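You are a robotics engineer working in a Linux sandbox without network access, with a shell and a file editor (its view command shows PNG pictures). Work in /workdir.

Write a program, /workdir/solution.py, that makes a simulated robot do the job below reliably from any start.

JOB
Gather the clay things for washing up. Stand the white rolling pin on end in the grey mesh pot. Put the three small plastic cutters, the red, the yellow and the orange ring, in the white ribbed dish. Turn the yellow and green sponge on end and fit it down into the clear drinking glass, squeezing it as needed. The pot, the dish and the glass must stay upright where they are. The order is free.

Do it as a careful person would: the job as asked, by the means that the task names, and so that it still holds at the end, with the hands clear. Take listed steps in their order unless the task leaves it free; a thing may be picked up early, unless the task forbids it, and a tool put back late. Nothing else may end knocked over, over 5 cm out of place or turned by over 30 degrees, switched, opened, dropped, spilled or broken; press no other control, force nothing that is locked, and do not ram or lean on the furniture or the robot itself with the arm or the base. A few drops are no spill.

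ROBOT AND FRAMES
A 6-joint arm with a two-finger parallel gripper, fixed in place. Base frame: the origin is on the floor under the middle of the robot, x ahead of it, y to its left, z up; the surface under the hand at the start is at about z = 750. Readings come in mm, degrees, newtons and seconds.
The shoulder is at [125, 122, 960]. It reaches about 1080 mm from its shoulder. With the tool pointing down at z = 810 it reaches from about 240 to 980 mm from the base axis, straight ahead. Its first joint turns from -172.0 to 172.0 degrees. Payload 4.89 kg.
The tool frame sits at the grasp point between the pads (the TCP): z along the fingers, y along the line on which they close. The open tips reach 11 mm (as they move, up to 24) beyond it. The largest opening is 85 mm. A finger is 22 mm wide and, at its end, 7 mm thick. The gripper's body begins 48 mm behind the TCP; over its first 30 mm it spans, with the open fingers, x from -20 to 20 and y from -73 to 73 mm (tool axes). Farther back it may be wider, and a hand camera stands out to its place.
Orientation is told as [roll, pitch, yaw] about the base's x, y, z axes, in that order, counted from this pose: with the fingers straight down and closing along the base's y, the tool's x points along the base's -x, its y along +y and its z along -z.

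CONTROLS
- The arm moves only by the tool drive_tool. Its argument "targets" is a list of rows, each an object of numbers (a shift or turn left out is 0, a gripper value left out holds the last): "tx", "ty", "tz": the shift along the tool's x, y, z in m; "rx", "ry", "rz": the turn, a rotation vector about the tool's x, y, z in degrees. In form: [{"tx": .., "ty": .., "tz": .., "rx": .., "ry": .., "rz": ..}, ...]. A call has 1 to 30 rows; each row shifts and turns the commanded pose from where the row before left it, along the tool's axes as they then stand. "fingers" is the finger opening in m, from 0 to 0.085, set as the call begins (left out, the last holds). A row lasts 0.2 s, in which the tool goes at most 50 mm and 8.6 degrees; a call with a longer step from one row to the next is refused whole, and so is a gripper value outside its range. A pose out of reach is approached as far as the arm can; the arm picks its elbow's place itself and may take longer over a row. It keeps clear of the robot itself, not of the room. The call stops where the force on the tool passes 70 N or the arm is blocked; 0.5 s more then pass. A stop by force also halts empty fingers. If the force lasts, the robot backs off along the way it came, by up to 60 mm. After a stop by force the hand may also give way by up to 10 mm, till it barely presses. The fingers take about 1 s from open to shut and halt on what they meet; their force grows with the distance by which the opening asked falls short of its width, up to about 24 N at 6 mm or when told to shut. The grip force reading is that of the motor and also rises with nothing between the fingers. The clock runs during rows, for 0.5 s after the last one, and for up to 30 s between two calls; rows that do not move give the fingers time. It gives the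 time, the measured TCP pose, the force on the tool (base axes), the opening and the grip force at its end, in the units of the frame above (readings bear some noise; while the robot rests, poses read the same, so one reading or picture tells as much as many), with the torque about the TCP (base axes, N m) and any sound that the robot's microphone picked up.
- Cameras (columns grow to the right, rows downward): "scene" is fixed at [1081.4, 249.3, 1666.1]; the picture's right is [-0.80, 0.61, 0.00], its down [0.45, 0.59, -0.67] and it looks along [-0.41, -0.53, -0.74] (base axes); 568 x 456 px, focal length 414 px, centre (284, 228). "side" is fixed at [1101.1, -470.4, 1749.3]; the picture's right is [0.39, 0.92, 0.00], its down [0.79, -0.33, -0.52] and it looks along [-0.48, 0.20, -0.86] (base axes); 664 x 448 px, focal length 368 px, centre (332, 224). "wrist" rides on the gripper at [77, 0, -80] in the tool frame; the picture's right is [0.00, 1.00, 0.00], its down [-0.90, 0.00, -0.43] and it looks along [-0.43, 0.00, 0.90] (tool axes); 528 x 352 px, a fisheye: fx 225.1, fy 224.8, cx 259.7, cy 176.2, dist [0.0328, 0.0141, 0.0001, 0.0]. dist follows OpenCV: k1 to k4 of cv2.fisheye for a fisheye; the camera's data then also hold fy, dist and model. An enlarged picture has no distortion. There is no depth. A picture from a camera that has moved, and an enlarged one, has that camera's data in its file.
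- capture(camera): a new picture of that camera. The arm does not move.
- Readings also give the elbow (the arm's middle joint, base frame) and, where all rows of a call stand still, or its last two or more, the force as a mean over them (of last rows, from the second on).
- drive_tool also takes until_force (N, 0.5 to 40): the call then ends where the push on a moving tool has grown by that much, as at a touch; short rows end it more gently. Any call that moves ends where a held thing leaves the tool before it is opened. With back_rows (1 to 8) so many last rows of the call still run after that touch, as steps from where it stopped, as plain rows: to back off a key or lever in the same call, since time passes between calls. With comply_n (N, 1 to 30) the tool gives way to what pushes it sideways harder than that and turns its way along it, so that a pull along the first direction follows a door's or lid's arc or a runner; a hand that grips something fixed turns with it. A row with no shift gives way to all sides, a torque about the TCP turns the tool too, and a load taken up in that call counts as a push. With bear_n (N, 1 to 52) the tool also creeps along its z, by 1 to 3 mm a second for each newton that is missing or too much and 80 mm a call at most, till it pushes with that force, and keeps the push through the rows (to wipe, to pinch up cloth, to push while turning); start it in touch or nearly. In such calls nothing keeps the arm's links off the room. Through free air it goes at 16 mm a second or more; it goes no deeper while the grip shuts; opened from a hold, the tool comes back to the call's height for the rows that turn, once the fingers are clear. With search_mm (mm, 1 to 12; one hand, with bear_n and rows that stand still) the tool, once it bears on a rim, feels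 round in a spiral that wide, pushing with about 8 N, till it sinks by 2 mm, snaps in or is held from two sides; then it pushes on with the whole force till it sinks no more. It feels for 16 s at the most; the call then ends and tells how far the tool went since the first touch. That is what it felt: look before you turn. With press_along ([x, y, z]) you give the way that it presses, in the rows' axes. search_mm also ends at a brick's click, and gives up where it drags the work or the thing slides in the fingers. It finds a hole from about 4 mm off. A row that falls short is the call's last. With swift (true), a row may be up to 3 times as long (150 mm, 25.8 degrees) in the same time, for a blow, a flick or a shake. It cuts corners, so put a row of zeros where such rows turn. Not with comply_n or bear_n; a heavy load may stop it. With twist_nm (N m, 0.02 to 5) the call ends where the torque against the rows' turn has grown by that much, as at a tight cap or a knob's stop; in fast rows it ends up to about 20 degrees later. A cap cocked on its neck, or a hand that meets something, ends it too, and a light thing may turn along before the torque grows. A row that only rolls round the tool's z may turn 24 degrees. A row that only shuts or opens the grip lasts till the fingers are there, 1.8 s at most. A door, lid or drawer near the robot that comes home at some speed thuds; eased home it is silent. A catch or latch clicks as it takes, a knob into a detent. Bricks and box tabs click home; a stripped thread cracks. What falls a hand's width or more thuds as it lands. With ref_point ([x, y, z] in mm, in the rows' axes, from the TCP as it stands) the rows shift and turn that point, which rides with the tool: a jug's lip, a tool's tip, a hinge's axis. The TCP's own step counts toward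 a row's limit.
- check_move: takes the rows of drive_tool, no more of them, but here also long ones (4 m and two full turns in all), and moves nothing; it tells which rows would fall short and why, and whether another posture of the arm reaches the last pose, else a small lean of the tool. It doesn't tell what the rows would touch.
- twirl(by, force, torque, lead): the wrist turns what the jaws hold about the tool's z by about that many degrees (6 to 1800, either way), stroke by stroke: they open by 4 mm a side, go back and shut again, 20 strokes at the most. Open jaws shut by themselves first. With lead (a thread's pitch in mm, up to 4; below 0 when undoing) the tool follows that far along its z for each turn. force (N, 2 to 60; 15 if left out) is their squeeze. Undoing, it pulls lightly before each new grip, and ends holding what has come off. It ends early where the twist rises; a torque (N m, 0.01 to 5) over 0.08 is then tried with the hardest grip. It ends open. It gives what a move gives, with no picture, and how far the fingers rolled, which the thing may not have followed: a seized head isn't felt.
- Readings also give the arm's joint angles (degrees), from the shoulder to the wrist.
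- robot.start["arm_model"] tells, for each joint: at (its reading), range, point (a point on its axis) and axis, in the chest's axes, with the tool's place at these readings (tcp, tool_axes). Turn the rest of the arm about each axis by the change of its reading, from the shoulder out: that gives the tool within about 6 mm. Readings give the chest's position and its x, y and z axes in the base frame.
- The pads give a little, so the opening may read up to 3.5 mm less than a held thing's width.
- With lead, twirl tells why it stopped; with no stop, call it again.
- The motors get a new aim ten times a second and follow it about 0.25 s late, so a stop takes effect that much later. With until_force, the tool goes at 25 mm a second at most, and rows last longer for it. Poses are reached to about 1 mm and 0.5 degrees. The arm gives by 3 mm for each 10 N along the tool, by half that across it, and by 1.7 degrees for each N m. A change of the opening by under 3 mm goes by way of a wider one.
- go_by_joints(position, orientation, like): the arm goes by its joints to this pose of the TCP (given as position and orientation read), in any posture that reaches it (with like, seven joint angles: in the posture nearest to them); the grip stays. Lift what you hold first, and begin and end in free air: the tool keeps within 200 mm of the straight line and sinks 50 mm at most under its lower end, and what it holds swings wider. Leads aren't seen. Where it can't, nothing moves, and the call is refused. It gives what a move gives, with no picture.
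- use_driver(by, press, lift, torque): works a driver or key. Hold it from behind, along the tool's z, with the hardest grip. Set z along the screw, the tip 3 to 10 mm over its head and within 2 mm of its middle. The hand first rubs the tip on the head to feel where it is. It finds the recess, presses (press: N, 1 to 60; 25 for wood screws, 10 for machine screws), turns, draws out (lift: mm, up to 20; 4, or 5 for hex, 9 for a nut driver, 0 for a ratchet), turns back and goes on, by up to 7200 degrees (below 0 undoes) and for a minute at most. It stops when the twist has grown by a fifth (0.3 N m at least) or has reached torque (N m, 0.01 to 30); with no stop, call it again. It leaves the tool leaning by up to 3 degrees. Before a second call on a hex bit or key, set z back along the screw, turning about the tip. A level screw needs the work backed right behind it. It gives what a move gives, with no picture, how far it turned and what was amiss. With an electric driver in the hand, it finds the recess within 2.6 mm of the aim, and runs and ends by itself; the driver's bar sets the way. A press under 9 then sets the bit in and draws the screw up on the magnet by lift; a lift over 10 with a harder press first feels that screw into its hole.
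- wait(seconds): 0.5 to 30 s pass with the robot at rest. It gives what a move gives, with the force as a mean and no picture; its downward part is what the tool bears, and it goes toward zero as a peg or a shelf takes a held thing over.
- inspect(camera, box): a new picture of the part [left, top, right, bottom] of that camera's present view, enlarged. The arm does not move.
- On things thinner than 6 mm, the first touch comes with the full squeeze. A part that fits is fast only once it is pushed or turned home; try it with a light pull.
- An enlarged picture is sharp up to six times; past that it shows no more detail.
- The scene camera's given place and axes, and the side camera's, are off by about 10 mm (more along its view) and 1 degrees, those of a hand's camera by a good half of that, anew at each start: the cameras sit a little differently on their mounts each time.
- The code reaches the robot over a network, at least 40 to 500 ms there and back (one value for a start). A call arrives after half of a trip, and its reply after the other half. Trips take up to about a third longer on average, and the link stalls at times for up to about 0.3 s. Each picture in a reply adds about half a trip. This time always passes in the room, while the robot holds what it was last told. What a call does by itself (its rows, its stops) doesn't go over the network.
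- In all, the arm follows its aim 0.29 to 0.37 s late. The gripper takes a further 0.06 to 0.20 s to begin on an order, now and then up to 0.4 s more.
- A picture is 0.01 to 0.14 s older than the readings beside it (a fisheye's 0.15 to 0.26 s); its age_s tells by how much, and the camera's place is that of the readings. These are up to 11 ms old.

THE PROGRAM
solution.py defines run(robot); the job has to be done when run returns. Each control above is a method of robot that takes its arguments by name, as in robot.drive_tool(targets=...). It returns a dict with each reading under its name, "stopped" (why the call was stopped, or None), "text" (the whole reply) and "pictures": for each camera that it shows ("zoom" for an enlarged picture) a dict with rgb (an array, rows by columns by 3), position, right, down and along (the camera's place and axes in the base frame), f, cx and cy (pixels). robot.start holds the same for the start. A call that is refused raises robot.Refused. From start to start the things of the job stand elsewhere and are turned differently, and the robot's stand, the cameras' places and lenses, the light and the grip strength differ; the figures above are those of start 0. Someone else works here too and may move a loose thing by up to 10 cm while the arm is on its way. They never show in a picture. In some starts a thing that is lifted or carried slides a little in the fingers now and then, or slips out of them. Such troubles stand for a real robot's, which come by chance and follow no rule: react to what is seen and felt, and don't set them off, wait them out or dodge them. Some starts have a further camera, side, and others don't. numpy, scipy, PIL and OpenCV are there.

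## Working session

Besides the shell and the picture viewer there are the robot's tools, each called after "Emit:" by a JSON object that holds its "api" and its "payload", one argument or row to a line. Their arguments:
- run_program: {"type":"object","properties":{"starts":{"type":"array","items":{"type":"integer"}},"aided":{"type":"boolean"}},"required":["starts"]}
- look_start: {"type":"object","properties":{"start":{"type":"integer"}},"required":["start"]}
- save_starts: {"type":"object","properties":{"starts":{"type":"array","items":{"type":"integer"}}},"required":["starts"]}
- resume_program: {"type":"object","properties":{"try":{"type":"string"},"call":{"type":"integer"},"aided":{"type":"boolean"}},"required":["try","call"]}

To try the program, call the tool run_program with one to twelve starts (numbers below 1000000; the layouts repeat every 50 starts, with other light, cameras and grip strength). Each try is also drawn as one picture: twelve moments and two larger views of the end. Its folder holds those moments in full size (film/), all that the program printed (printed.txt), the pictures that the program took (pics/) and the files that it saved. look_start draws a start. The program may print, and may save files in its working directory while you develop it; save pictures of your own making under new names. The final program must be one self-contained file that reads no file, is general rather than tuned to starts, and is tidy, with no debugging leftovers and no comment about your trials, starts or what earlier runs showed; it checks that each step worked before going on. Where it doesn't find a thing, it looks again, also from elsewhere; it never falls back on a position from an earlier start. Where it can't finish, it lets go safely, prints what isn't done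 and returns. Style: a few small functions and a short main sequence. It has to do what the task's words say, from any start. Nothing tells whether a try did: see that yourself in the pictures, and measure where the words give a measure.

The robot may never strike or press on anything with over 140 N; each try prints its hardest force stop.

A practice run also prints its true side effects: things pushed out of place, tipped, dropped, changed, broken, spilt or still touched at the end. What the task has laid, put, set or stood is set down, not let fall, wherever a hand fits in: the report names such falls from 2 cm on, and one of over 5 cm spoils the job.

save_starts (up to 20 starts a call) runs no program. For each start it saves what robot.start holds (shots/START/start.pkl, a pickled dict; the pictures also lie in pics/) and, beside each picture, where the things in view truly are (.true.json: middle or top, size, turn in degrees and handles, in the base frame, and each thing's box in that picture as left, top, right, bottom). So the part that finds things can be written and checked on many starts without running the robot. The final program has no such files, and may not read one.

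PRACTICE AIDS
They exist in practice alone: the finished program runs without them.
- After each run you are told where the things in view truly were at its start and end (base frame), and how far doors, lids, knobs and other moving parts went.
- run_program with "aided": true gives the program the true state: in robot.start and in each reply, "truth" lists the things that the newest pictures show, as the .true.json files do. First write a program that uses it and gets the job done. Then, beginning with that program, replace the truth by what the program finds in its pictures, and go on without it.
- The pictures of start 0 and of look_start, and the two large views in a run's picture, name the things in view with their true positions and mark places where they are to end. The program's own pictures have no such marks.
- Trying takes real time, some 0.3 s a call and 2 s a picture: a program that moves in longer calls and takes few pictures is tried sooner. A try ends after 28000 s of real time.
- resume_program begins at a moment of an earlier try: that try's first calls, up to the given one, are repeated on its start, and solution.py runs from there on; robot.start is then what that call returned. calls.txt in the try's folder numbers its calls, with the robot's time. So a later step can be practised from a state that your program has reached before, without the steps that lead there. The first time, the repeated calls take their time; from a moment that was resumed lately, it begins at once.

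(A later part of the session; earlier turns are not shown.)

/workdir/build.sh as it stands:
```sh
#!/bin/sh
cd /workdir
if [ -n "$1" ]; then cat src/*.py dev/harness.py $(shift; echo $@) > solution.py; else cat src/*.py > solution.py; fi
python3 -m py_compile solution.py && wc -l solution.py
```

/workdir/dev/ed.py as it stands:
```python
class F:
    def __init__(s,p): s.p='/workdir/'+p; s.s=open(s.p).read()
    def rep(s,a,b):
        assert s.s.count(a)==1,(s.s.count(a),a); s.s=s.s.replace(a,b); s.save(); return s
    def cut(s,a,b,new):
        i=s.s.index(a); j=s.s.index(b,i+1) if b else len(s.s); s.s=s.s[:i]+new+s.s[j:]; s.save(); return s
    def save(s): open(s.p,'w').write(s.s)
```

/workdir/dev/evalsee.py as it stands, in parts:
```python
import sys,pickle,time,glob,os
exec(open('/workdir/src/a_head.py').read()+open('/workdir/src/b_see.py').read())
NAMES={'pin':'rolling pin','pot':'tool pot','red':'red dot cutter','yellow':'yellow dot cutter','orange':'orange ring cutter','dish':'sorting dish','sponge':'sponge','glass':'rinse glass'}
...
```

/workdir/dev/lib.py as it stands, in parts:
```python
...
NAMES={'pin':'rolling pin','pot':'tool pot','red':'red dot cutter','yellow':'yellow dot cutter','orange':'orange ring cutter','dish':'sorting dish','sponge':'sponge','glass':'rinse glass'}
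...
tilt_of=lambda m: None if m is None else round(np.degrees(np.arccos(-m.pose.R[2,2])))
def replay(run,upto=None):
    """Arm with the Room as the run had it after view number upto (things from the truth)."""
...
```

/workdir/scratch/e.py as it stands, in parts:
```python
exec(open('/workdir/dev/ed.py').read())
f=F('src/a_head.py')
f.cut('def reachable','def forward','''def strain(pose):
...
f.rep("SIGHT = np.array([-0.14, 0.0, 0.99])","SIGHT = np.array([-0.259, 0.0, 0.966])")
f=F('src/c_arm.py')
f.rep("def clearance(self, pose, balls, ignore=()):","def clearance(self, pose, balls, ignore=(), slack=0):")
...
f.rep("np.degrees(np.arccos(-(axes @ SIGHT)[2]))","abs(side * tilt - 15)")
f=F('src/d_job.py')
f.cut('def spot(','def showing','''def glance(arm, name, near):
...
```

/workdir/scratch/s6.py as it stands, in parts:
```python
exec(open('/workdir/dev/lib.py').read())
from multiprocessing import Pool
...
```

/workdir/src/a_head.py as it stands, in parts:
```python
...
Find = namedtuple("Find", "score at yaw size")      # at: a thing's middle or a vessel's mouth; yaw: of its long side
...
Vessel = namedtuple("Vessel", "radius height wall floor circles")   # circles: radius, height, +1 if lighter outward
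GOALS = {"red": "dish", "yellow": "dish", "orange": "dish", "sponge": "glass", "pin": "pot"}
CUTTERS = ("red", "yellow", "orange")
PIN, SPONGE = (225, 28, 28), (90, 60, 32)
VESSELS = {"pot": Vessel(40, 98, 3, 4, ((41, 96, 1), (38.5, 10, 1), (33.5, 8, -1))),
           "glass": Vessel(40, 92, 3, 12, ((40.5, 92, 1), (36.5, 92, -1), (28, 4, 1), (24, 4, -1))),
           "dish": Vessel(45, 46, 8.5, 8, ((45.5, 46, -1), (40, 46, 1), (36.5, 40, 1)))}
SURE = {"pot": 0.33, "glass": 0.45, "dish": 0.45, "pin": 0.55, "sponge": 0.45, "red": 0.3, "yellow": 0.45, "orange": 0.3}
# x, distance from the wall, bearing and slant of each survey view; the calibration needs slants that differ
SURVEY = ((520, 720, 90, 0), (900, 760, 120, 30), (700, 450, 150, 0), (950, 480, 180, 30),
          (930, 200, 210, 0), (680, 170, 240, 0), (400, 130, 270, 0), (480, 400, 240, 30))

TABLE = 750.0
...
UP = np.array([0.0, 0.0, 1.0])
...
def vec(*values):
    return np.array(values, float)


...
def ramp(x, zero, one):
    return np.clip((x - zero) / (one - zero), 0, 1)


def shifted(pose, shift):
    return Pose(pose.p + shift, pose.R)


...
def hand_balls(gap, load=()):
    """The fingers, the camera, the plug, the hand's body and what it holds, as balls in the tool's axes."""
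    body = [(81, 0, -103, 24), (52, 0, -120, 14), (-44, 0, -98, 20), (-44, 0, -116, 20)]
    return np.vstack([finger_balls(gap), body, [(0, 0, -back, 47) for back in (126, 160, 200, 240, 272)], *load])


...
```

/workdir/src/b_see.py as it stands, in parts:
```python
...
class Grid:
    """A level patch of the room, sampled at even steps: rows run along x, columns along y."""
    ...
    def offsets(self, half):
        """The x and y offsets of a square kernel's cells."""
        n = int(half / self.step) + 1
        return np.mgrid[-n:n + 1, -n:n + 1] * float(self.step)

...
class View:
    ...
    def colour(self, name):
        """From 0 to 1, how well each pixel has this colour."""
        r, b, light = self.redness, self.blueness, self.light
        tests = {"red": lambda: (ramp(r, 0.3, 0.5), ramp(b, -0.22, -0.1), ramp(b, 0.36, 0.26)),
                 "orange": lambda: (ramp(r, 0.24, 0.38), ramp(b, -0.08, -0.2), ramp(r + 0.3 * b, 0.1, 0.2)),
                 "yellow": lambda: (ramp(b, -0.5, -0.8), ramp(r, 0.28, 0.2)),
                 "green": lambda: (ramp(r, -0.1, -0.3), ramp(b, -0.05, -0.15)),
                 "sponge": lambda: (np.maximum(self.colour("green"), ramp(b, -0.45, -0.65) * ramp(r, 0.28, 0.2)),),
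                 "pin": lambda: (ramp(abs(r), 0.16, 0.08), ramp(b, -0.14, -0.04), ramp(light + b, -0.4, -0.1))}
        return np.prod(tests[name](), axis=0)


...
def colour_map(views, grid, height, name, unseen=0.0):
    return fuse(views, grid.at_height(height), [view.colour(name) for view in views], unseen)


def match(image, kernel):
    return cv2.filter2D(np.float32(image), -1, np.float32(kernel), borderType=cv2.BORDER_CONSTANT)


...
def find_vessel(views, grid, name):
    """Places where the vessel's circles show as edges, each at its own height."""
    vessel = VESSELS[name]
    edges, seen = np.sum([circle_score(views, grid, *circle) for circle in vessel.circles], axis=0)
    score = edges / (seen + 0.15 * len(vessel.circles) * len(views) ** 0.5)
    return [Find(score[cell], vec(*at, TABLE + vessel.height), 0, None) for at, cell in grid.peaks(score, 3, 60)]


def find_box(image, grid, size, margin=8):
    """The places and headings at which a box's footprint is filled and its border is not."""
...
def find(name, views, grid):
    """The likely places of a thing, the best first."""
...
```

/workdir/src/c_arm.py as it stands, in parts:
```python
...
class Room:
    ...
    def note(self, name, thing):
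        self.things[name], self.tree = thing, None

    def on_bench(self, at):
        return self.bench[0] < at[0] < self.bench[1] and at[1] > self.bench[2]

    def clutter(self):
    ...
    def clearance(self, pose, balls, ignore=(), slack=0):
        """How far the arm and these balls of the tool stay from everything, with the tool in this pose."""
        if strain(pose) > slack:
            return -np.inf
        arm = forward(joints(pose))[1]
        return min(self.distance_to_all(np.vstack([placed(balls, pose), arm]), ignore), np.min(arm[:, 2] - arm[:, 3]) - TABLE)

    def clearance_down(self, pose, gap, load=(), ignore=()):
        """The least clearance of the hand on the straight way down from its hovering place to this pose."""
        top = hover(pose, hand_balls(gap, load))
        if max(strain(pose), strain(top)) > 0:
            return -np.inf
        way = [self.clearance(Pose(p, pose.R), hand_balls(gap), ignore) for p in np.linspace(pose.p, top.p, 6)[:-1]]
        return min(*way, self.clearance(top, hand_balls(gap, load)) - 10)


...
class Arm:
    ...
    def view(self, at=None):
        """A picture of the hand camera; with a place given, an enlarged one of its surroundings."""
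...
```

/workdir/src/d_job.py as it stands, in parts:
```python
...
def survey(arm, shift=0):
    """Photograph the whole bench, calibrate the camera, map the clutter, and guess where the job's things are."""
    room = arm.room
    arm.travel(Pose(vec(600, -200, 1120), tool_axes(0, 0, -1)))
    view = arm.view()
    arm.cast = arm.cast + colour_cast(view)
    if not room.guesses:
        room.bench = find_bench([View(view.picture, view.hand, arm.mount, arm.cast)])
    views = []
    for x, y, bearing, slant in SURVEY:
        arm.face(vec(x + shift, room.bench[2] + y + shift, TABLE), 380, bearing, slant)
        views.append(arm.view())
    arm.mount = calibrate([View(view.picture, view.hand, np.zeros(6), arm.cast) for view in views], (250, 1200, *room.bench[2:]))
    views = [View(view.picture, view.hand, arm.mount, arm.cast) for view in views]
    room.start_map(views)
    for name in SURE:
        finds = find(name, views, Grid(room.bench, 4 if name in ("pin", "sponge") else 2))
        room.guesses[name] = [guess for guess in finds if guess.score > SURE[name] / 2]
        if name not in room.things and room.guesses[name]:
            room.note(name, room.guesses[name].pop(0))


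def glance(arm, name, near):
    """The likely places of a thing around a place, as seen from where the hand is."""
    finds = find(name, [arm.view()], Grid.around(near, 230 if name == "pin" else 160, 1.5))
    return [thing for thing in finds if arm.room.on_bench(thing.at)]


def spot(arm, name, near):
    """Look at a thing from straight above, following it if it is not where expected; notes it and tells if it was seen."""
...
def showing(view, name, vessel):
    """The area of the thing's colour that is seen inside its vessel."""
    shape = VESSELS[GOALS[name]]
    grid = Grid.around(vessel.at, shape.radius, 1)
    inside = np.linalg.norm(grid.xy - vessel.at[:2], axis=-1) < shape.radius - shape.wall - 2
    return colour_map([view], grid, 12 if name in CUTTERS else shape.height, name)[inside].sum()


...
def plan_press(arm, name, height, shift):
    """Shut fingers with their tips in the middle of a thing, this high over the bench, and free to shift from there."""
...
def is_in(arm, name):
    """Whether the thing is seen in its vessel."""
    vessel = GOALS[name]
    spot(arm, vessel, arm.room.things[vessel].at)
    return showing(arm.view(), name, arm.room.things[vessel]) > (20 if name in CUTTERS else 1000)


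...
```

```bash
cd /workdir && python3 - <<'E'
exec(open('dev/ed.py').read())
f=F('src/a_head.py')
f.cut('VESSELS = {"pot"','# x, distance','''VESSELS = {"dish": Vessel(45, 46, 8.5, 8, ((45.5, 46, -1), (40, 46, 1), (36.5, 40, 1))),
           "glass": Vessel(40, 92, 3, 12, ((40.5, 92, 1), (36.5, 92, -1), (28, 4, 1), (24, 4, -1))),
           "pot": Vessel(40, 98, 3, 4, ((41, 96, 1), (38.5, 10, 1), (33.5, 8, -1)))}
SURE = {"dish": 0.45, "glass": 0.45, "pot": 0.3, "pin": 0.55, "sponge": 0.45, "red": 0.3, "yellow": 0.45, "orange": 0.3}

''')
f.rep('(480, 400, 240, 30))','(420, 400, 240, 0))')
f=F('src/b_see.py')
f.rep('''                 "sponge": lambda''','''                 "grey": lambda: (ramp(abs(r), 0.13, 0.07), ramp(abs(b - 0.04), 0.2, 0.12), ramp(abs(light + 0.6), 0.8, 0.55)),
                 "sponge": lambda''')
f.rep('''    """Places where the vessel's circles show as edges, each at its own height."""''','''    """Places where the vessel's circles show as edges, each at its own height; the pot also needs a grey floor."""''')
f.rep('''len(views) ** 0.5)
''','''len(views) ** 0.5)
    if name == "pot":
        floor = np.hypot(*grid.offsets(30)) < 30
        score *= match(colour_map(views, grid, vessel.floor, "grey", 0.7), floor / floor.sum())
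''')
f=F('src/c_arm.py')
f.rep('''    def on_bench(self, at):
        return self.bench[0] < at[0] < self.bench[1] and at[1] > self.bench[2]
''','''    def allows(self, name, at):
        """Whether a thing can be at this place: on the bench, and not where another vessel stands."""
        others = [self.things[other].at for other in VESSELS if other in self.things and other != name]
        on_bench = self.bench[0] < at[0] < self.bench[1] and at[1] > self.bench[2]
        return on_bench and all(np.linalg.norm((at - other)[:2]) > 42 for other in others)
''')
f.rep('self.clearance(top, hand_balls(gap, load)) - 10)','self.clearance(top, hand_balls(gap, load), ignore) - 10)')
f=F('src/d_job.py')
f.rep('if arm.room.on_bench(thing.at)]','if arm.room.allows(name, thing.at)]')
f.rep('if guess.score > SURE[name] / 2]','if guess.score > SURE[name] / 2 and room.allows(name, guess.at)]')
f.rep('''    vessel = GOALS[name]
    spot(arm, vessel, arm.room.things[vessel].at)
    return showing(arm.view(), name, arm.room.things[vessel]) > (20 if name in CUTTERS else 1000)''','''    things, goal = arm.room.things, GOALS[name]
    spot(arm, goal, things[goal].at)
    if name in CUTTERS:
        return showing(arm.view(things[goal].at - 20 * UP), name, things[goal]) > 20
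    return showing(arm.view(), name, things[goal]) > 1000''')
E
cat > scratch/s7.py <<'E'
exec(open('/workdir/dev/lib.py').read())
for run in sys.argv[1:]:
    a=replay(run,30); r=a.room; g=r.things['glass']
    r.note('sponge',Find(0,vec(*g.at[:2],TABLE+73),0,(60,60,146)))
    p=plan_press(a,'glass',96,80*UP); print(run,tilt_of(p),round(r.clearance(shifted(p.pose,80*UP),hand_balls(0)),1),round(r.clearance(shifted(p.pose,80*UP),hand_balls(70)),1))
    r.things={}; V=a.D['views'][1:9]; T=a.D['log'][8]['truth']
    for n in SURE:
        fs=[x for x in find(n,V,Grid(r.bench,4 if n in('pin','sponge') else 2)) if x.score>SURE[n]/2 and r.allows(n,x.at)]
        if fs: r.note(n,fs[0])
        print('  ',n,[(round(float(x.score),2),round(np.linalg.norm(x.at[:2]-T[NAMES[n]]['centre'][:2]))) for x in fs],end='')
    print()
E
timeout 500 python3 scratch/s7.py 021_start23 021_start12 021_start54 019_start15 019_start1
```

```text
021_start23 0 30.0 38.1
   dish [(0.51, 2)]   glass [(0.39, 2)]   pot [(0.24, 1)]   pin [(0.73, 3), (0.36, 338)]   sponge [(0.71, 2), (0.34, 24), (0.31, 396), (0.31, 398), (0.28, 546), (0.28, 43)]   red [(0.87, 1)]   yellow [(0.88, 2)]   orange [(0.61, 1)]
021_start12 0 30.0 38.1
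   dish [(0.44, 2), (0.23, 304)]   glass [(0.35, 0)]   pot [(0.3, 1)]   pin [(0.74, 2), (0.31, 337)]   sponge [(0.79, 3), (0.5, 17), (0.33, 649), (0.3, 687), (0.3, 514), (0.28, 511)]   red [(0.79, 1)]   yellow [(0.79, 2)]   orange [(0.64, 1)]
021_start54 10 30.0 38.0
   dish [(0.55, 0)]   glass [(0.4, 1)]   pot [(0.36, 1)]   pin [(0.76, 2), (0.37, 337)]   sponge [(0.62, 1), (0.4, 8), (0.33, 332), (0.33, 299), (0.32, 30), (0.31, 293)]   red [(0.91, 1)]   yellow [(0.91, 2)]   orange [(0.63, 1)]
019_start15 20 30.0 36.9
   dish [(0.55, 1)]   glass [(0.46, 1)]   pot [(0.41, 1)]   pin [(0.76, 2), (0.34, 344)]   sponge [(0.8, 0), (0.48, 16), (0.37, 20), (0.32, 658), (0.31, 648), (0.28, 422)]   red [(0.9, 1)]   yellow [(0.91, 2)]   orange [(0.75, 0)]
019_start1 20 30.0 36.9
   dish [(0.6, 1)]   glass [(0.41, 1)]   pot [(0.27, 2)]   pin [(0.78, 4), (0.37, 343)]   sponge [(0.81, 1), (0.4, 28), (0.4, 11), (0.3, 412), (0.29, 511), (0.29, 517)]   red [(0.9, 1)]   yellow [(0.92, 1), (0.4, 443)]   orange [(0.79, 3)]
```

```bash
cd /workdir && ./build.sh dev && cat > tools/sumry <<'E'
#!/bin/sh
# one line per try: showing values, spot scores, press results
for d in /workdir/runs/$1_*; do echo "== $(basename $d)"; grep ">> showing\|>> press_home\|>> plan_drag\|!! [a-z_]* \|= False" $d/log.txt | grep -v "is_held\|spot glass = False" | awk '{printf "%s %s %s %s %s; ",$2,$3,$4,$5,($2=="plan_drag"?$6:"")}' | sed 's/showing //g; s/ = /=/g' | cut -c1-600; echo; done
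E
chmod +x tools/sumry
```

```text
1036 solution.py
```

Emit:
{"api": "run_program", "payload": {
  "starts": [23,9,62,78,4],
  "aided": true
}}

```text
start 23: the program ran to its end; ended at 313 s after 134 calls; force stops 0; side effects: none; picture: runs/022_start23/film.png
truly, at the start (base frame, mm): rolling pin middle [519.0, -459.0, 764.0], turned 41.0 degrees; tool pot middle [363.0, -455.0, 799.0], turned 107.0 degrees; sorting dish middle [915.0, -228.0, 773.0], turned 35.0 degrees; orange ring cutter middle [480.0, -334.0, 755.0], turned -6.0 degrees; sponge middle [1014.0, 123.0, 766.0]; rinse glass middle [912.0, -98.0, 796.0], turned -8.0 degrees; black clay patty middle [396.0, -307.0, 753.0]; oval steel scraper middle [395.0, -351.0, 752.0], turned 8.0 degrees; daisy charm middle [371.0, -179.0, 758.0], turned -90.0 degrees; daisy charm middle [364.0, -162.0, 758.0], turned -90.0 degrees; two-flower charm middle [382.0, -164.0, 758.0], turned -150.0 degrees
truly, at the end (base frame, mm): rolling pin middle [363.0, -455.0, 866.0], turned -99.0 degrees; tool pot middle [363.0, -455.0, 799.0], turned 107.0 degrees; red dot cutter middle [922.0, -243.0, 764.0], turned -60.0 degrees; sorting dish middle [915.0, -228.0, 773.0], turned 35.0 degrees; yellow dot cutter middle [922.0, -216.0, 764.0], turned -26.0 degrees; orange ring cutter middle [903.0, -229.0, 763.0], turned 29.0 degrees; sponge middle [912.0, -98.0, 810.0]; rinse glass middle [912.0, -98.0, 796.0], turned -8.0 degrees; oval steel scraper middle [395.0, -351.0, 752.0], turned 8.0 degrees; black clay patty middle [396.0, -307.0, 753.0]; ball stylus middle [520.0, -503.0, 755.0], turned 41.0 degrees; dark purple clay offcut middle [586.0, -253.0, 775.0]; needle tool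 middle [556.0, -505.0, 754.0], turned 25.0 degrees; wrapped purple clay block middle [592.0, -261.0, 760.0], turned -86.0 degrees; two-flower charm middle [382.0, -164.0, 758.0], turned -150.0 degrees; baking tile middle [414.0, -161.0, 753.0], turned -90.0 degrees
truly, parts that move: dial turns from 0 (shut) to 355 (open) degrees: 0 at the start, 0 to 0 on the way, 0 at the end; UV lamp start key slides from 0 (shut) to 2 (open) mm: -0 at the start, -0 to -0 on the way, -0 at the end; UV lamp drawer slides from 0 (shut) to 85 (open) mm: 0 at the start, 0 to 0 on the way, 0 at the end; pliers handle turns from 0 (shut) to 14 (open) degrees: -0 at the start, -0 to -0 on the way, -0 at the end

start 9: the program ran to its end; ended at 348 s after 137 calls; force stops 0; side effects: none; picture: runs/022_start9/film.png
truly, at the start (base frame, mm): rolling pin middle [569.0, -409.0, 764.0], turned 41.0 degrees; tool pot middle [430.0, -410.0, 799.0], turned -90.0 degrees; red dot cutter middle [574.0, -243.0, 756.0], turned -90.0 degrees; sorting dish middle [913.0, -137.0, 773.0], turned 178.0 degrees; yellow dot cutter middle [581.0, -266.0, 756.0], turned -105.0 degrees; orange ring cutter middle [451.0, -475.0, 755.0], turned -156.0 degrees; sponge middle [938.0, 94.0, 766.0]; rinse glass middle [708.0, 150.0, 796.0], turned -108.0 degrees; dark purple clay offcut middle [636.0, -203.0, 775.0]; ochre clay lump middle [571.0, -89.0, 758.0]; crumpled violet clay lump middle [614.0, -98.0, 758.0]; oblong lilac clay lump middle [630.0, -123.0, 756.0]; pink clay lump middle [633.0, -82.0, 759.0]; purple clay slab middle [576.0, -38.0, 755.0]; two-flower charm middle [451.0, -81.0, 758.0], turned -100.0 degrees; two-flower charm middle [459.0, -65.0,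 758.0], turned -90.0 degrees
truly, at the end (base frame, mm): rolling pin middle [428.0, -410.0, 866.0], turned 174.0 degrees; tool pot middle [430.0, -410.0, 799.0], turned -90.0 degrees; red dot cutter middle [927.0, -146.0, 764.0], turned -30.0 degrees; sorting dish middle [913.0, -137.0, 773.0], turned 178.0 degrees; yellow dot cutter middle [907.0, -125.0, 764.0], turned -147.0 degrees; orange ring cutter middle [901.0, -143.0, 763.0], turned -76.0 degrees; sponge middle [708.0, 150.0, 809.0]; rinse glass middle [708.0, 150.0, 796.0], turned -108.0 degrees; oval steel scraper middle [445.0, -301.0, 752.0], turned 8.0 degrees; ball stylus middle [570.0, -453.0, 755.0], turned 41.0 degrees; black clay patty middle [446.0, -257.0, 753.0]; needle tool middle [606.0, -455.0, 754.0], turned 25.0 degrees; chain-nose pliers middle [636.0, -490.0, 756.0], turned -90.0 degrees; dark purple clay offcut middle [636.0, -203.0, 775.0]; resin brush middle [695.0, -320.0, 755.0], turned 88.0 degrees; wrapped purple clay block middle [642.0, -211.0, 760.0], turned -86.0 degrees
truly, parts that move: dial turns from 0 (shut) to 355 (open) degrees: 0 at the start, 0 to 0 on the way, 0 at the end; UV lamp start key slides from 0 (shut) to 2 (open) mm: -0 at the start, -0 to -0 on the way, -0 at the end; UV lamp drawer slides from 0 (shut) to 85 (open) mm: 0 at the start, 0 to 0 on the way, 0 at the end; pliers handle turns from 0 (shut) to 14 (open) degrees: -0 at the start, -0 to -0 on the way, -0 at the end

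start 62: the program ran to its end; ended at 412 s after 142 calls; force stops 0; side effects: none; picture: runs/022_start62/film.png
truly, at the start (base frame, mm): rolling pin middle [619.0, -459.0, 764.0], turned 41.0 degrees; tool pot middle [469.0, -503.0, 799.0], turned 174.0 degrees; sorting dish middle [1025.0, -77.0, 773.0], turned 50.0 degrees; yellow dot cutter middle [631.0, -316.0, 756.0], turned -105.0 degrees; orange ring cutter middle [541.0, -309.0, 755.0], turned -159.0 degrees; sponge middle [1059.0, 67.0, 766.0]; rinse glass middle [886.0, -47.0, 796.0], turned -85.0 degrees; black clay patty middle [496.0, -307.0, 753.0]; oval steel scraper middle [495.0, -351.0, 752.0], turned 8.0 degrees; daisy charm middle [471.0, -179.0, 758.0], turned -90.0 degrees; daisy charm middle [464.0, -162.0, 758.0], turned -90.0 degrees; daisy charm middle [455.0, -144.0, 758.0], turned -90.0 degrees; two-flower charm middle [482.0, -164.0, 758.0], turned -150.0 degrees; daisy charm middle [472.0, -145.0, 758.0], turned -90.0 degrees; daisy charm middle [449.0, -127.0, 758.0], turned -90.0 degrees; two-flower charm middle [490.0, -148.0, 758.0], turned -60.0 degrees
truly, at the end (base frame, mm): rolling pin middle [471.0, -503.0, 866.0], turned 90.0 degrees; tool pot middle [469.0, -503.0, 799.0], turned 174.0 degrees; red dot cutter middle [1041.0, -87.0, 764.0], turned -30.0 degrees; sorting dish middle [1025.0, -77.0, 773.0], turned 50.0 degrees; yellow dot cutter middle [1022.0, -84.0, 764.0], turned -83.0 degrees; orange ring cutter middle [1036.0, -65.0, 763.0], turned -134.0 degrees; sponge middle [886.0, -47.0, 809.0]; rinse glass middle [886.0, -47.0, 796.0], turned -85.0 degrees; ball stylus middle [620.0, -503.0, 755.0], turned 41.0 degrees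; needle tool middle [656.0, -505.0, 754.0], turned 25.0 degrees; oval steel scraper middle [495.0, -351.0, 752.0], turned 8.0 degrees; chain-nose pliers middle [686.0, -540.0, 756.0], turned -90.0 degrees; black clay patty middle [496.0, -307.0, 753.0]; pliers handle middle [684.0, -572.0, 756.0], turned to -0.0 degrees (shut 0.0, open 14.0); resin brush middle [745.0, -370.0, 755.0], turned 88.0 degrees; wrapped purple clay block middle [692.0, -261.0, 760.0], turned -86.0 degrees
truly, parts that move: UV lamp start key slides from 0 (shut) to 2 (open) mm: -0 at the start, -0 to -0 on the way, -0 at the end; UV lamp drawer slides from 0 (shut) to 85 (open) mm: 0 at the start, 0 to 0 on the way, 0 at the end; pliers handle turns from 0 (shut) to 14 (open) degrees: -0 at the start, -0 to -0 on the way, -0 at the end
trouble: stopped in row 12: the held thing left the tool; the commanded pose is now the measured one

start 78: the program ran to its end; ended at 455 s after 144 calls; force stops 0; side effects: none; picture: runs/022_start78/film.png
truly, at the start (base frame, mm): rolling pin middle [619.0, -409.0, 764.0], turned 41.0 degrees; tool pot middle [469.0, -484.0, 799.0], turned -1.0 degrees; sorting dish middle [1022.0, -10.0, 773.0], turned -151.0 degrees; yellow dot cutter middle [631.0, -266.0, 756.0], turned -105.0 degrees; orange ring cutter middle [578.0, -235.0, 755.0], turned 80.0 degrees; sponge middle [1040.0, 306.0, 766.0]; rinse glass middle [781.0, 168.0, 796.0], turned -67.0 degrees; daisy charm middle [491.0, -23.0, 758.0], turned -90.0 degrees; daisy charm middle [456.0, -26.0, 758.0], turned -90.0 degrees; daisy charm middle [474.0, -26.0, 758.0], turned -90.0 degrees; two-flower charm middle [509.0, -29.0, 758.0], turned -160.0 degrees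; daisy charm middle [441.0, -37.0, 758.0], turned -90.0 degrees; daisy charm middle [492.0, -40.0, 758.0], turned -90.0 degrees; daisy charm middle [457.0, -44.0, 758.0], turned -90.0 degrees; daisy charm middle [475.0, -44.0, 758.0], turned -90.0 degrees; two-flower charm middle [511.0, -48.0, 758.0], turned -80.0 degrees
truly, at the end (base frame, mm): rolling pin middle [469.0, -484.0, 866.0], turned -113.0 degrees; tool pot middle [469.0, -484.0, 799.0], turned -1.0 degrees; red dot cutter middle [1037.0, -11.0, 764.0], turned -179.0 degrees; sorting dish middle [1022.0, -11.0, 773.0], turned -151.0 degrees; yellow dot cutter middle [1018.0, -11.0, 764.0], turned -86.0 degrees; orange ring cutter middle [1036.0, -27.0, 763.0], turned 145.0 degrees; sponge middle [780.0, 168.0, 809.0]; rinse glass middle [781.0, 168.0, 796.0], turned -67.0 degrees; ball stylus middle [620.0, -453.0, 755.0], turned 41.0 degrees; needle tool middle [656.0, -455.0, 754.0], turned 25.0 degrees; chain-nose pliers middle [686.0, -490.0, 756.0], turned -90.0 degrees; oval steel scraper middle [495.0, -301.0, 752.0], turned 8.0 degrees; pliers handle middle [684.0, -522.0, 756.0], turned to -0.0 degrees (shut 0.0, open 14.0); black clay patty middle [496.0, -257.0, 753.0]; resin brush middle [745.0, -320.0, 755.0], turned 88.0 degrees; white cabochon mould middle [792.0, -385.0, 754.0], turned -99.0 degrees
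truly, parts that move: dial turns from 0 (shut) to 355 (open) degrees: 0 at the start, 0 to 0 on the way, 0 at the end; UV lamp start key slides from 0 (shut) to 2 (open) mm: -0 at the start, -0 to -0 on the way, -0 at the end; UV lamp drawer slides from 0 (shut) to 85 (open) mm: 0 at the start, 0 to 0 on the way, 0 at the end; pliers handle turns from 0 (shut) to 14 (open) degrees: -0 at the start, -0 to -0 on the way, -0 at the end

start 4: the program ran to its end; ended at 352 s after 135 calls; force stops 0; side effects: none; picture: runs/022_start4/film.png
truly, at the start (base frame, mm): rolling pin middle [519.0, -509.0, 764.0], turned 41.0 degrees; tool pot middle [360.0, -560.0, 799.0], turned 174.0 degrees; red dot cutter middle [524.0, -343.0, 756.0], turned -90.0 degrees; sorting dish middle [1028.0, -355.0, 773.0], turned -172.0 degrees; yellow dot cutter middle [530.0, -366.0, 756.0], turned -105.0 degrees; orange ring cutter middle [481.0, -358.0, 755.0], turned -89.0 degrees; sponge middle [736.0, 98.0, 766.0]; rinse glass middle [943.0, -130.0, 796.0], turned 27.0 degrees; large white clay block middle [527.0, -82.0, 762.0]; black clay bar middle [626.0, -110.0, 758.0]; small clear tub middle [571.0, -95.0, 758.0], turned -125.0 degrees; tan clay lump middle [557.0, -126.0, 757.0]; pink clay lump middle [583.0, -182.0, 759.0]; purple clay slab middle [526.0, -138.0, 755.0]; small white clay block middle [511.0, -103.0, 756.0]; crumpled violet clay lump middle [564.0, -198.0, 758.0]
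truly, at the end (base frame, mm): rolling pin middle [360.0, -560.0, 866.0], turned 108.0 degrees; tool pot middle [360.0, -560.0, 799.0], turned 174.0 degrees; red dot cutter middle [1047.0, -354.0, 764.0], turned 180.0 degrees; sorting dish middle [1028.0, -355.0, 773.0], turned -172.0 degrees; yellow dot cutter middle [1020.0, -359.0, 765.0], turned 178.0 degrees; orange ring cutter middle [1043.0, -378.0, 763.0], turned 162.0 degrees; sponge middle [943.0, -130.0, 809.0]; rinse glass middle [943.0, -130.0, 796.0], turned 27.0 degrees; ball stylus middle [520.0, -553.0, 755.0], turned 41.0 degrees; needle tool middle [556.0, -555.0, 754.0], turned 25.0 degrees; oval steel scraper middle [395.0, -401.0, 752.0], turned 8.0 degrees; chain-nose pliers middle [586.0, -590.0, 756.0], turned -90.0 degrees; black clay patty middle [396.0, -357.0, 753.0]; pliers handle middle [584.0, -622.0, 756.0], turned to -0.0 degrees (shut 0.0, open 14.0); resin brush middle [645.0, -420.0, 755.0], turned 88.0 degrees; wrapped purple clay block middle [592.0, -311.0, 760.0], turned -86.0 degrees
truly, parts that move: dial turns from 0 (shut) to 355 (open) degrees: 0 at the start, 0 to 0 on the way, 0 at the end; UV lamp start key slides from 0 (shut) to 2 (open) mm: -0 at the start, -0 to -0 on the way, -0 at the end; UV lamp drawer slides from 0 (shut) to 85 (open) mm: 0 at the start, 0 to 0 on the way, 0 at the end; pliers handle turns from 0 (shut) to 14 (open) degrees: -0 at the start, -0 to -0 on the way, -0 at the end
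```

```bash
cd /workdir && cp solution.py scratch/good_022_dev.py; tools/sumry 022; n=$(grep -v "capture\|inspect" runs/022_start62/log.txt | grep -n "held thing left" | head -1 | cut -d: -f1); grep -v "capture\|inspect" runs/022_start62/log.txt | sed -n "$((n-16)),$((n+14))p" | cut -c1-210
```

```text
== 022_start23
red=116.94 ; yellow=166.34 ; orange=111.48 ; sponge=2322.70 ; press_home=True  ; pin=1978.10 ; 

== 022_start4
red=157.82 ; yellow=185.16 ; orange=106.03 ; sponge=2405.09 ; press_home=True  ; pin=1810.47 ; 

== 022_start62
red=121.42 ; yellow=156.01 ; line_up ['dish'] stopped in ; orange=120.30 ; plan_drag=[-38.6 10.4 0.; sponge=2284.07 ; press_home=True  ; pin=1700.34 ; 

== 022_start78
red=118.67 ; yellow=168.73 ; orange=126.27 ; plan_drag=[ -36.2 -135.2; sponge=2432.56 ; press_home=True  ; pin=1612.21 ; 

== 022_start9
red=120.36 ; yellow=151.63 ; orange=109.23 ; sponge=2120.95 ; press_home=True  ; pin=1697.36 ; 

78 t213.9 cpu0.1 rows12 {'until_force': 5} [540.5, -312.0, 811.0] [0, 0, -150] F [-0.1, -0.1, 0.4] gap 26.8 0.0   
  >> glance orange = [Find(0.99 [ 540.6 -309.7  757. ] y25 [21.1 19.1 13. ])] 
  >> stays orange = True 
  >> line_up orange = [Pose([ 540.7 -310.   779. ] z[ 0.  0. -1.] x[0.87 0.5  0.  ]) 27 Pose([ 0.  0. 22.] z[-1. -0.  0.] x[0. 0. 1.])] 
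80 t217.0 cpu0.2 rows8 {'until_force': 4} [541.8, -311.5, 781.2] [0, 0, -150] F [-0.3, 0.1, 1.0] gap 26.8 0.1   
  >> lower = 0.44 
81 t218.8 cpu0.0 rows1 {'fingers': 0.0} [541.8, -311.4, 781.4] [0, 0, -150] F [0.7, 0.1, 1.2] gap 17.0 34.2   
82 t221.6 cpu0.0 rows9  [540.6, -311.5, 911.0] [0, 0, -150] F [-0.1, -0.2, 0.0] gap 17.0 33.9   
      truth orange ring cutter [541.0, -311.0, 885.0] -158.0 1 [880.0, 889.0]
      inhand orange ring cutter [ 4.  -0.2 -0.6] 
  >> is_held orange = True 
  >> plan_release orange = [Pose([1029.7  -74.8  790.7] z[ 0.34  0.2  -0.92] x[0.8  0.46 0.39]) 22 Pose([ 0.  0. 22.] z[-1. -0.  0.] x[0. 0. 1.])] 
83 t230.0 cpu3.2 rows21  [1030.5, -75.0, 907.8] [0, 23, -150] F [-0.5, 0.6, 0.0] gap 17.0 33.4   
      truth orange ring cutter [1040.0, -70.0, 884.0] -158.0 23 [876.0, 892.0]
  >> glance dish = [Find(0.62 [1025.5  -77.   796. ] y0 None) Find(0.23 [1072.    38.5  796. ] y0 None) Find(0.21 [1141.   -54.5  796. ] y0 None)] 
  >> stays dish = True 
85 t235.5 cpu0.3 rows12 {'until_force': 5} [1029.1, -74.2, 822.8] [0, 23, -150] F [1.0, -0.6, -0.7] gap 0.0 27.2 stopped in row 12: the held thing left the tool; the commanded pose is  
      truth yellow dot cutter [1022.0, -84.0, 764.0] -83.0 90 [754.0, 774.0]
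      truth orange ring cutter [1036.0, -65.0, 763.0] -134.0 0 [758.0, 767.0]
      inhand red dot cutter [33.8 16.8 19.3] 
      inhand yellow dot cutter [27.9  4.6 33. ] 
      inhand orange ring cutter [37.2 -4.7 13.4] 
  !! line_up ['dish'] stopped in row 12: the held thing left the tool; the commanded pose is now the measured one
86 t237.7 cpu0.0 rows6  [1029.0, -73.4, 908.3] [0, 23, -150] F [0.7, -0.2, -0.1] gap 0.0 27.1   
  >> is_held orange = False 
87 t239.9 cpu0.5 rows4  [976.6, -102.5, 943.5] [0, 15, -150] F [-0.2, 0.2, 0.6] gap 0.0 27.8   
  >> glance dish = [Find(0.81 [1024.  -77.  796.] y0 None) Find(0.26 [1148.5  -57.5  796. ] y0 None)] 
  >> spot dish = True Find(0.81 [1024.  -77.  796.] y0 None)
  >> showing orange = 120.30 
  >> is_in orange = True 
  >> put_away orange = True 
```

View /workdir/runs/022_start62/film.png

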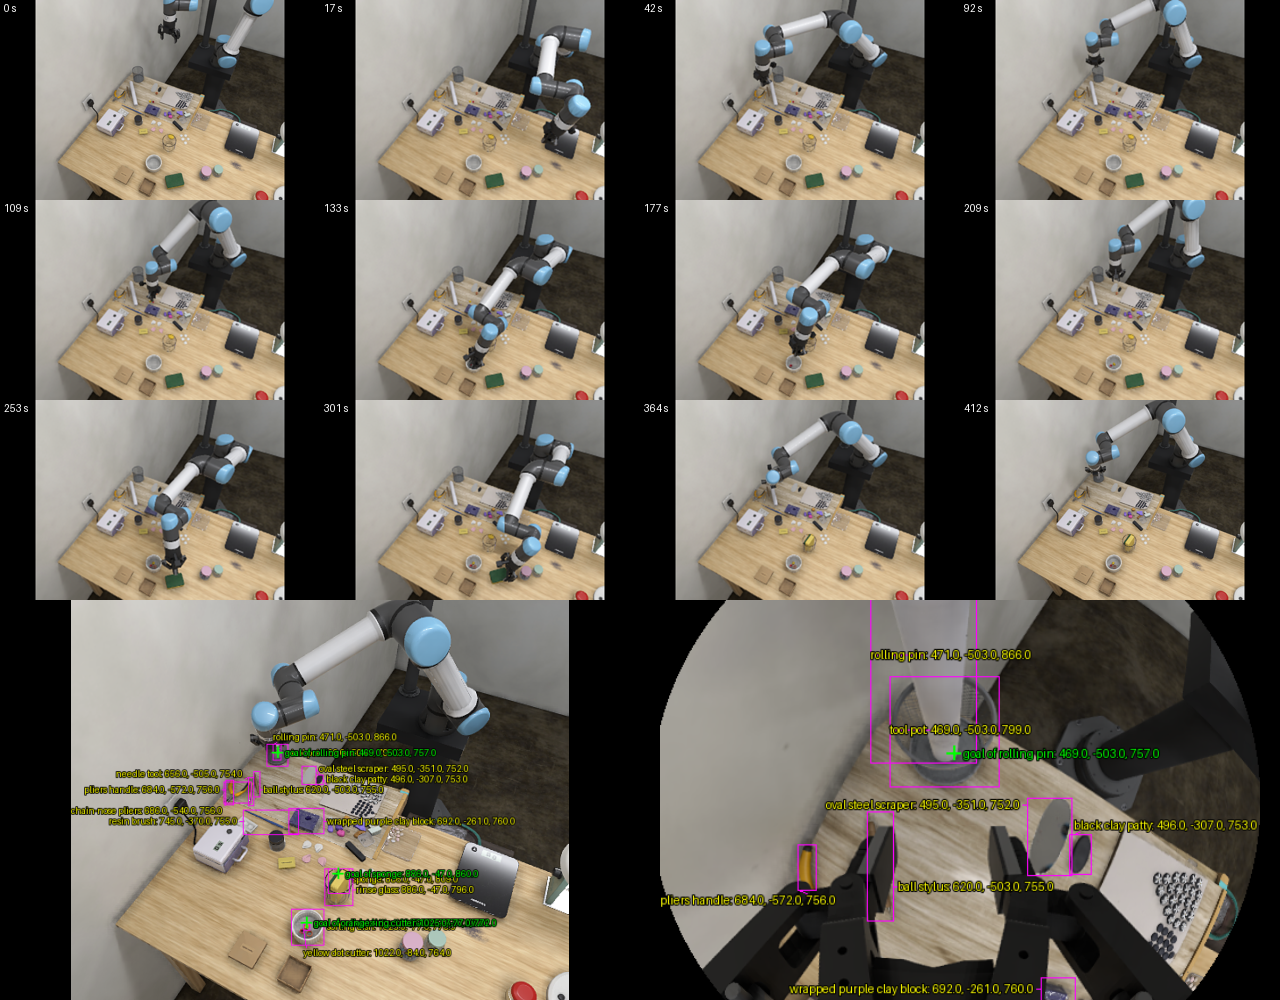

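```bash
cd /workdir && for f in $(grep -l "held thing left" runs/*/log.txt); do echo "== $f"; grep -v "capture\|inspect" $f | grep -B7 -A4 "^[0-9].*held thing left" | grep -v "glance\|stays\|plan_\|line_up" | cut -c1-150; done 2>&1 | head -70; grep -h "inhand sponge\|inhand rolling" runs/02[12]*/log.txt | awk '{$1=$1};1' | sed 's/\[ /[/' | awk -F'[][]' '{split($2,a," "); d=sqrt(a[1]^2+a[2]^2+a[3]^2); if (d>7) print}' | head -30
```

```text
== runs/017_start15/log.txt
142 t285.2 cpu0.0 rows1 {'fingers': 0.0} [631.2, -366.7, 778.5] [0, 0, -55] F [-0.1, 0.5, -0.2] gap 19.8 29.3   
143 t287.8 cpu0.0 rows9  [631.4, -366.8, 909.7] [0, 0, -55] F [0.7, 0.5, -2.0] gap 19.8 30.4   
      truth yellow dot cutter [631.0, -366.0, 888.0] -94.0 89 [881.0, 894.0]
  >> is_held yellow = True
  >> is_held yellow = True
144 t289.5 cpu0.1 rows4  [631.7, -366.7, 909.6] [0, 0, -55] F [-0.2, 0.3, 1.0] gap 19.8 29.9   
145 t290.9 cpu0.0 rows14 {'until_force': 4.5} [631.8, -366.8, 900.5] [0, 0, -55] F [0.4, 0.3, -0.5] gap 0.0 22.5 stopped in row 3: the held thing left
      truth yellow dot cutter [728.0, -369.0, 757.0] -58.0 79 [748.0, 766.0]
146 t292.2 cpu0.0 rows1 {'fingers': 0.025} [631.7, -366.7, 900.4] [0, 0, -55] F [-0.7, -0.5, -0.3] gap 25.1 0.0   
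147 t293.2 cpu0.0 rows1  [632.0, -366.7, 903.3] [0, 0, -55] F [-0.1, 0.3, -1.0] gap 25.1 0.1   
148 t298.5 cpu0.3 rows21  [937.9, -405.1, 904.0] [0, 30, -150] F [0.5, -0.4, -0.8] gap 25.1 0.1   
== runs/019_start2/log.txt
  >> is_held yellow = True
69 t132.6 cpu1.5 rows15  [935.1, -230.0, 909.5] [0, -8, 60] F [-0.5, -0.7, 0.3] gap 12.4 21.1   
      truth yellow dot cutter [937.0, -230.0, 885.0] -71.0 83 [877.0, 893.0]
  >> spot dish = Find(0.76 [ 928.5 -241.   796. ] y0 None)
71 t136.3 cpu2.2 rows4  [934.0, -229.9, 910.2] [0, -8, 60] F [-0.6, 0.8, 0.9] gap 12.4 20.7   
72 t137.7 cpu0.0 rows13 {'until_force': 5} [933.2, -231.2, 895.9] [0, -8, 60] F [1.0, -0.6, -1.0] gap 0.0 16.4 stopped in row 3: the held thing left t
      truth yellow dot cutter [924.0, -220.0, 764.0] -3.0 90 [758.0, 771.0]
73 t138.6 cpu0.0 rows1  [933.3, -231.1, 909.7] [0, -8, 60] F [-0.5, 0.6, 0.3] gap 0.0 16.9   
  >> is_held yellow = False
== runs/022_start62/log.txt
      inhand orange ring cutter [ 4.  -0.2 -0.6] 
  >> is_held orange = True 
83 t230.0 cpu3.2 rows21  [1030.5, -75.0, 907.8] [0, 23, -150] F [-0.5, 0.6, 0.0] gap 17.0 33.4   
      truth orange ring cutter [1040.0, -70.0, 884.0] -158.0 23 [876.0, 892.0]
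85 t235.5 cpu0.3 rows12 {'until_force': 5} [1029.1, -74.2, 822.8] [0, 23, -150] F [1.0, -0.6, -0.7] gap 0.0 27.2 stopped in row 12: the held thing lef
      truth yellow dot cutter [1022.0, -84.0, 764.0] -83.0 90 [754.0, 774.0]
      truth orange ring cutter [1036.0, -65.0, 763.0] -134.0 0 [758.0, 767.0]
      inhand red dot cutter [33.8 16.8 19.3] 
      inhand yellow dot cutter [27.9  4.6 33. ] 
inhand sponge [8.4 -0.3 -2.2] ax [-0.89 -0.01 -0.46]
inhand sponge [7.6 2.5 -2.3] ax [ 0.89 -0.04 0.46]
inhand sponge [7.9 -0. -0.9] ax [0.9 0.06 0.44]
inhand sponge [8.1 -1.9 0.7] ax [-0.91 -0.02 -0.42]
inhand sponge [7.1 -0.1 -1.5] ax [0.9 0.05 0.44]
```

```bash
cd /workdir && cat > scratch/s8.py <<'E'
import re,glob,numpy as np
np.set_printoptions(suppress=True,precision=1)
R=[]
for f in sorted(glob.glob('/workdir/runs/02[012]*/log.txt')):
    L=open(f).read().split('\n'); pos=lambda l: np.array(eval(re.search(r'\[[-\d., ]+\]',l)[0]))
    for i,l in enumerate(L):
        m=re.match(r'  >> line_up (red|yellow|orange|pin|sponge) = \[Pose\(\[([^\]]*)\]',l)
        if not m: continue
        p=np.array(m[2].split(),float); prev=[x for x in L[:i] if re.match(r'\d+ t',x)]; nxt=[x for x in L[i:] if re.match(r'\d+ t',x)]
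        if 'stopped' in nxt[0]: continue
        R.append((pos(prev[-1])-p-(0,0,30),pos(nxt[0])-p,pos(nxt[1])-p,m[1],f.split('/')[3]))
a,b,c=(np.array([r[k] for r in R]) for k in range(3))
print(len(R),'r1 rms',np.sqrt((a**2).mean(0)),'r2 rms',np.sqrt((b**2).mean(0)),'mean',b.mean(0),'max',abs(b).max(0),'r2-0.8r1',np.sqrt(((b-.8*a)**2).mean(0)),abs(b-.8*a).max(0),'slope',(a*b).sum(0)/(a*a).sum(0))
for r in sorted(R,key=lambda r:-np.linalg.norm(r[1]))[:10]: print(*r)
E
python3 scratch/s8.py; grep -h "inhand orange\|inhand red\|inhand yellow" runs/022*/log.txt | awk -F'[][]' '{split($2,a," "); if (a[1]<12 && a[1]>-12) printf "%s [%s]; ", substr($1,14,3), $2}'
```

```text
78 r1 rms [0.8 0.8 0.9] r2 rms [0.7 0.8 0.8] mean [ 0.  -0.2 -0.1] max [2.  1.8 2.4] r2-0.8r1 [0.5 0.7 0.8] [1.4 1.7 1.9] slope [0.6 0.5 0.4]
[-0.2 -2.   2. ] [ 1.1 -1.5  2.2] [ 1.1 -1.4  2.4] orange 022_start62
[-0.1 -1.5 -1.9] [-0.2 -1.  -2.4] [ 0.3 -1.8  1.2] sponge 021_start28
[-1.  -0.7 -0.1] [-2.   0.  -0.9] [-1.9  0.  -0.7] pin 022_start9
[1.9 0.4 0.2] [ 1.7  0.6 -1.2] [ 1.6  0.6 -1.3] yellow 022_start23
[ 0.  -0.5 -2.5] [-0.3  0.3 -1.9] [-0.2  0.5 -1.4] pin 022_start4
[ 1.4  0.6 -0.4] [ 0.8 -0.4 -1.7] [ 0.9 -0.4 -1.5] pin 021_start54
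[-0.2 -1.3  0.1] [ 0.5 -0.9 -1.6] [ 0.4 -0.9 -1.6] orange 021_start23
[-0.5 -0.4 -1.4] [-0.3 -1.8 -0.5] [-0.4 -1.8 -0.4] red 021_start23
[1.4 0.5 0.2] [0.7 1.1 1.1] [0.7 1.2 1. ] pin 022_start23
[ 1.3 -0.1  0.7] [ 1.5 -0.3  0.7] [ 1.4 -0.3  0.6] yellow 021_start54
red [ 0.1 -0.  -2.1]; yel [-1.   0.1  1.1]; yel [-1.4 -0.   0.3]; red [ -2.9 -14.1 -20.9]; yel [-0.9  0.6  0.6]; red [ -3.1 -14.1 -21.9]; yel [0.  0.3 0.8]; ora [1.2 0.4 0.6]; yel [ 6.6 12.7 19.9]; ora [ 0.6 -0.3  0.9]; yel [ 6.7 12.8 20. ]; ora [ 7.7 -0.2  1. ]; red [ 0.9  0.1 -1.2]; red [ 7.2 -0.2 -0.2]; yel [ 1.1 -0.5  0.6]; yel [1.4 0.4 0.8]; yel [1.2 0.2 0.9]; yel [ 7.2 -2.8 -5. ]; ora [ 1.8 -0.  -0.2]; ora [ 2.  -0.5  0.7]; yel [  0.9  -6.4 -23.9]; ora [ 2.5 -0.2  0.4]; yel [  0.9  -6.4 -23.9]; red [-0.4 -0.2  0.1]; red [ 1.8  0.1 -3.8]; yel [1.8 0.2 0.8]; yel [2.  0.4 0.7]; red [ 9.7 -1.5 25. ]; yel [ 1.5 -0.2  0.3]; red [ 9.7 -1.5 25. ]; yel [4.3 0.2 6.4]; ora [ 4.  -0.2 -0.6]; red [-1.2  0.3 -0.6]; yel [-0.  -0.2  0.9]; red [ 8.4  0.1 19.6]; yel [-0.   0.1  1.2]; red [ 8.4  0.1 19.6]; yel [3.1 0.1 1.3]; ora [ 3.4 -0.4 -0.5]; red [  8.6  13.4 -11.5]; yel [  4.8  -3.  -20.2]; ora [ 3.2  0.5 -1. ]; red [  9.6  13.4 -12. ]; yel [  4.9  -3.  -20.3]; red [ 0.7 -0.5 -1.1]; yel [ 0.4 -0.2  1.7]; yel [-0.1  0.4  1.5]; red [-3.   6.9 28.8]; yel [-0.2  0.1  0.7]; red [-2.9  6.9 28.8]; yel [0.9 0.1 0.9]; ora [ 2.3 -0.6  2.3]; red [  7.1 -15.3  23.2]; yel [ 8.  12.9 16.5]; ora [ 2.9 -0.2  2.3]; red [  7.4 -15.2  23.3]; yel [ 7.4 14.4 16. ]; ora [11.3  0.4  2.6]; 
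```

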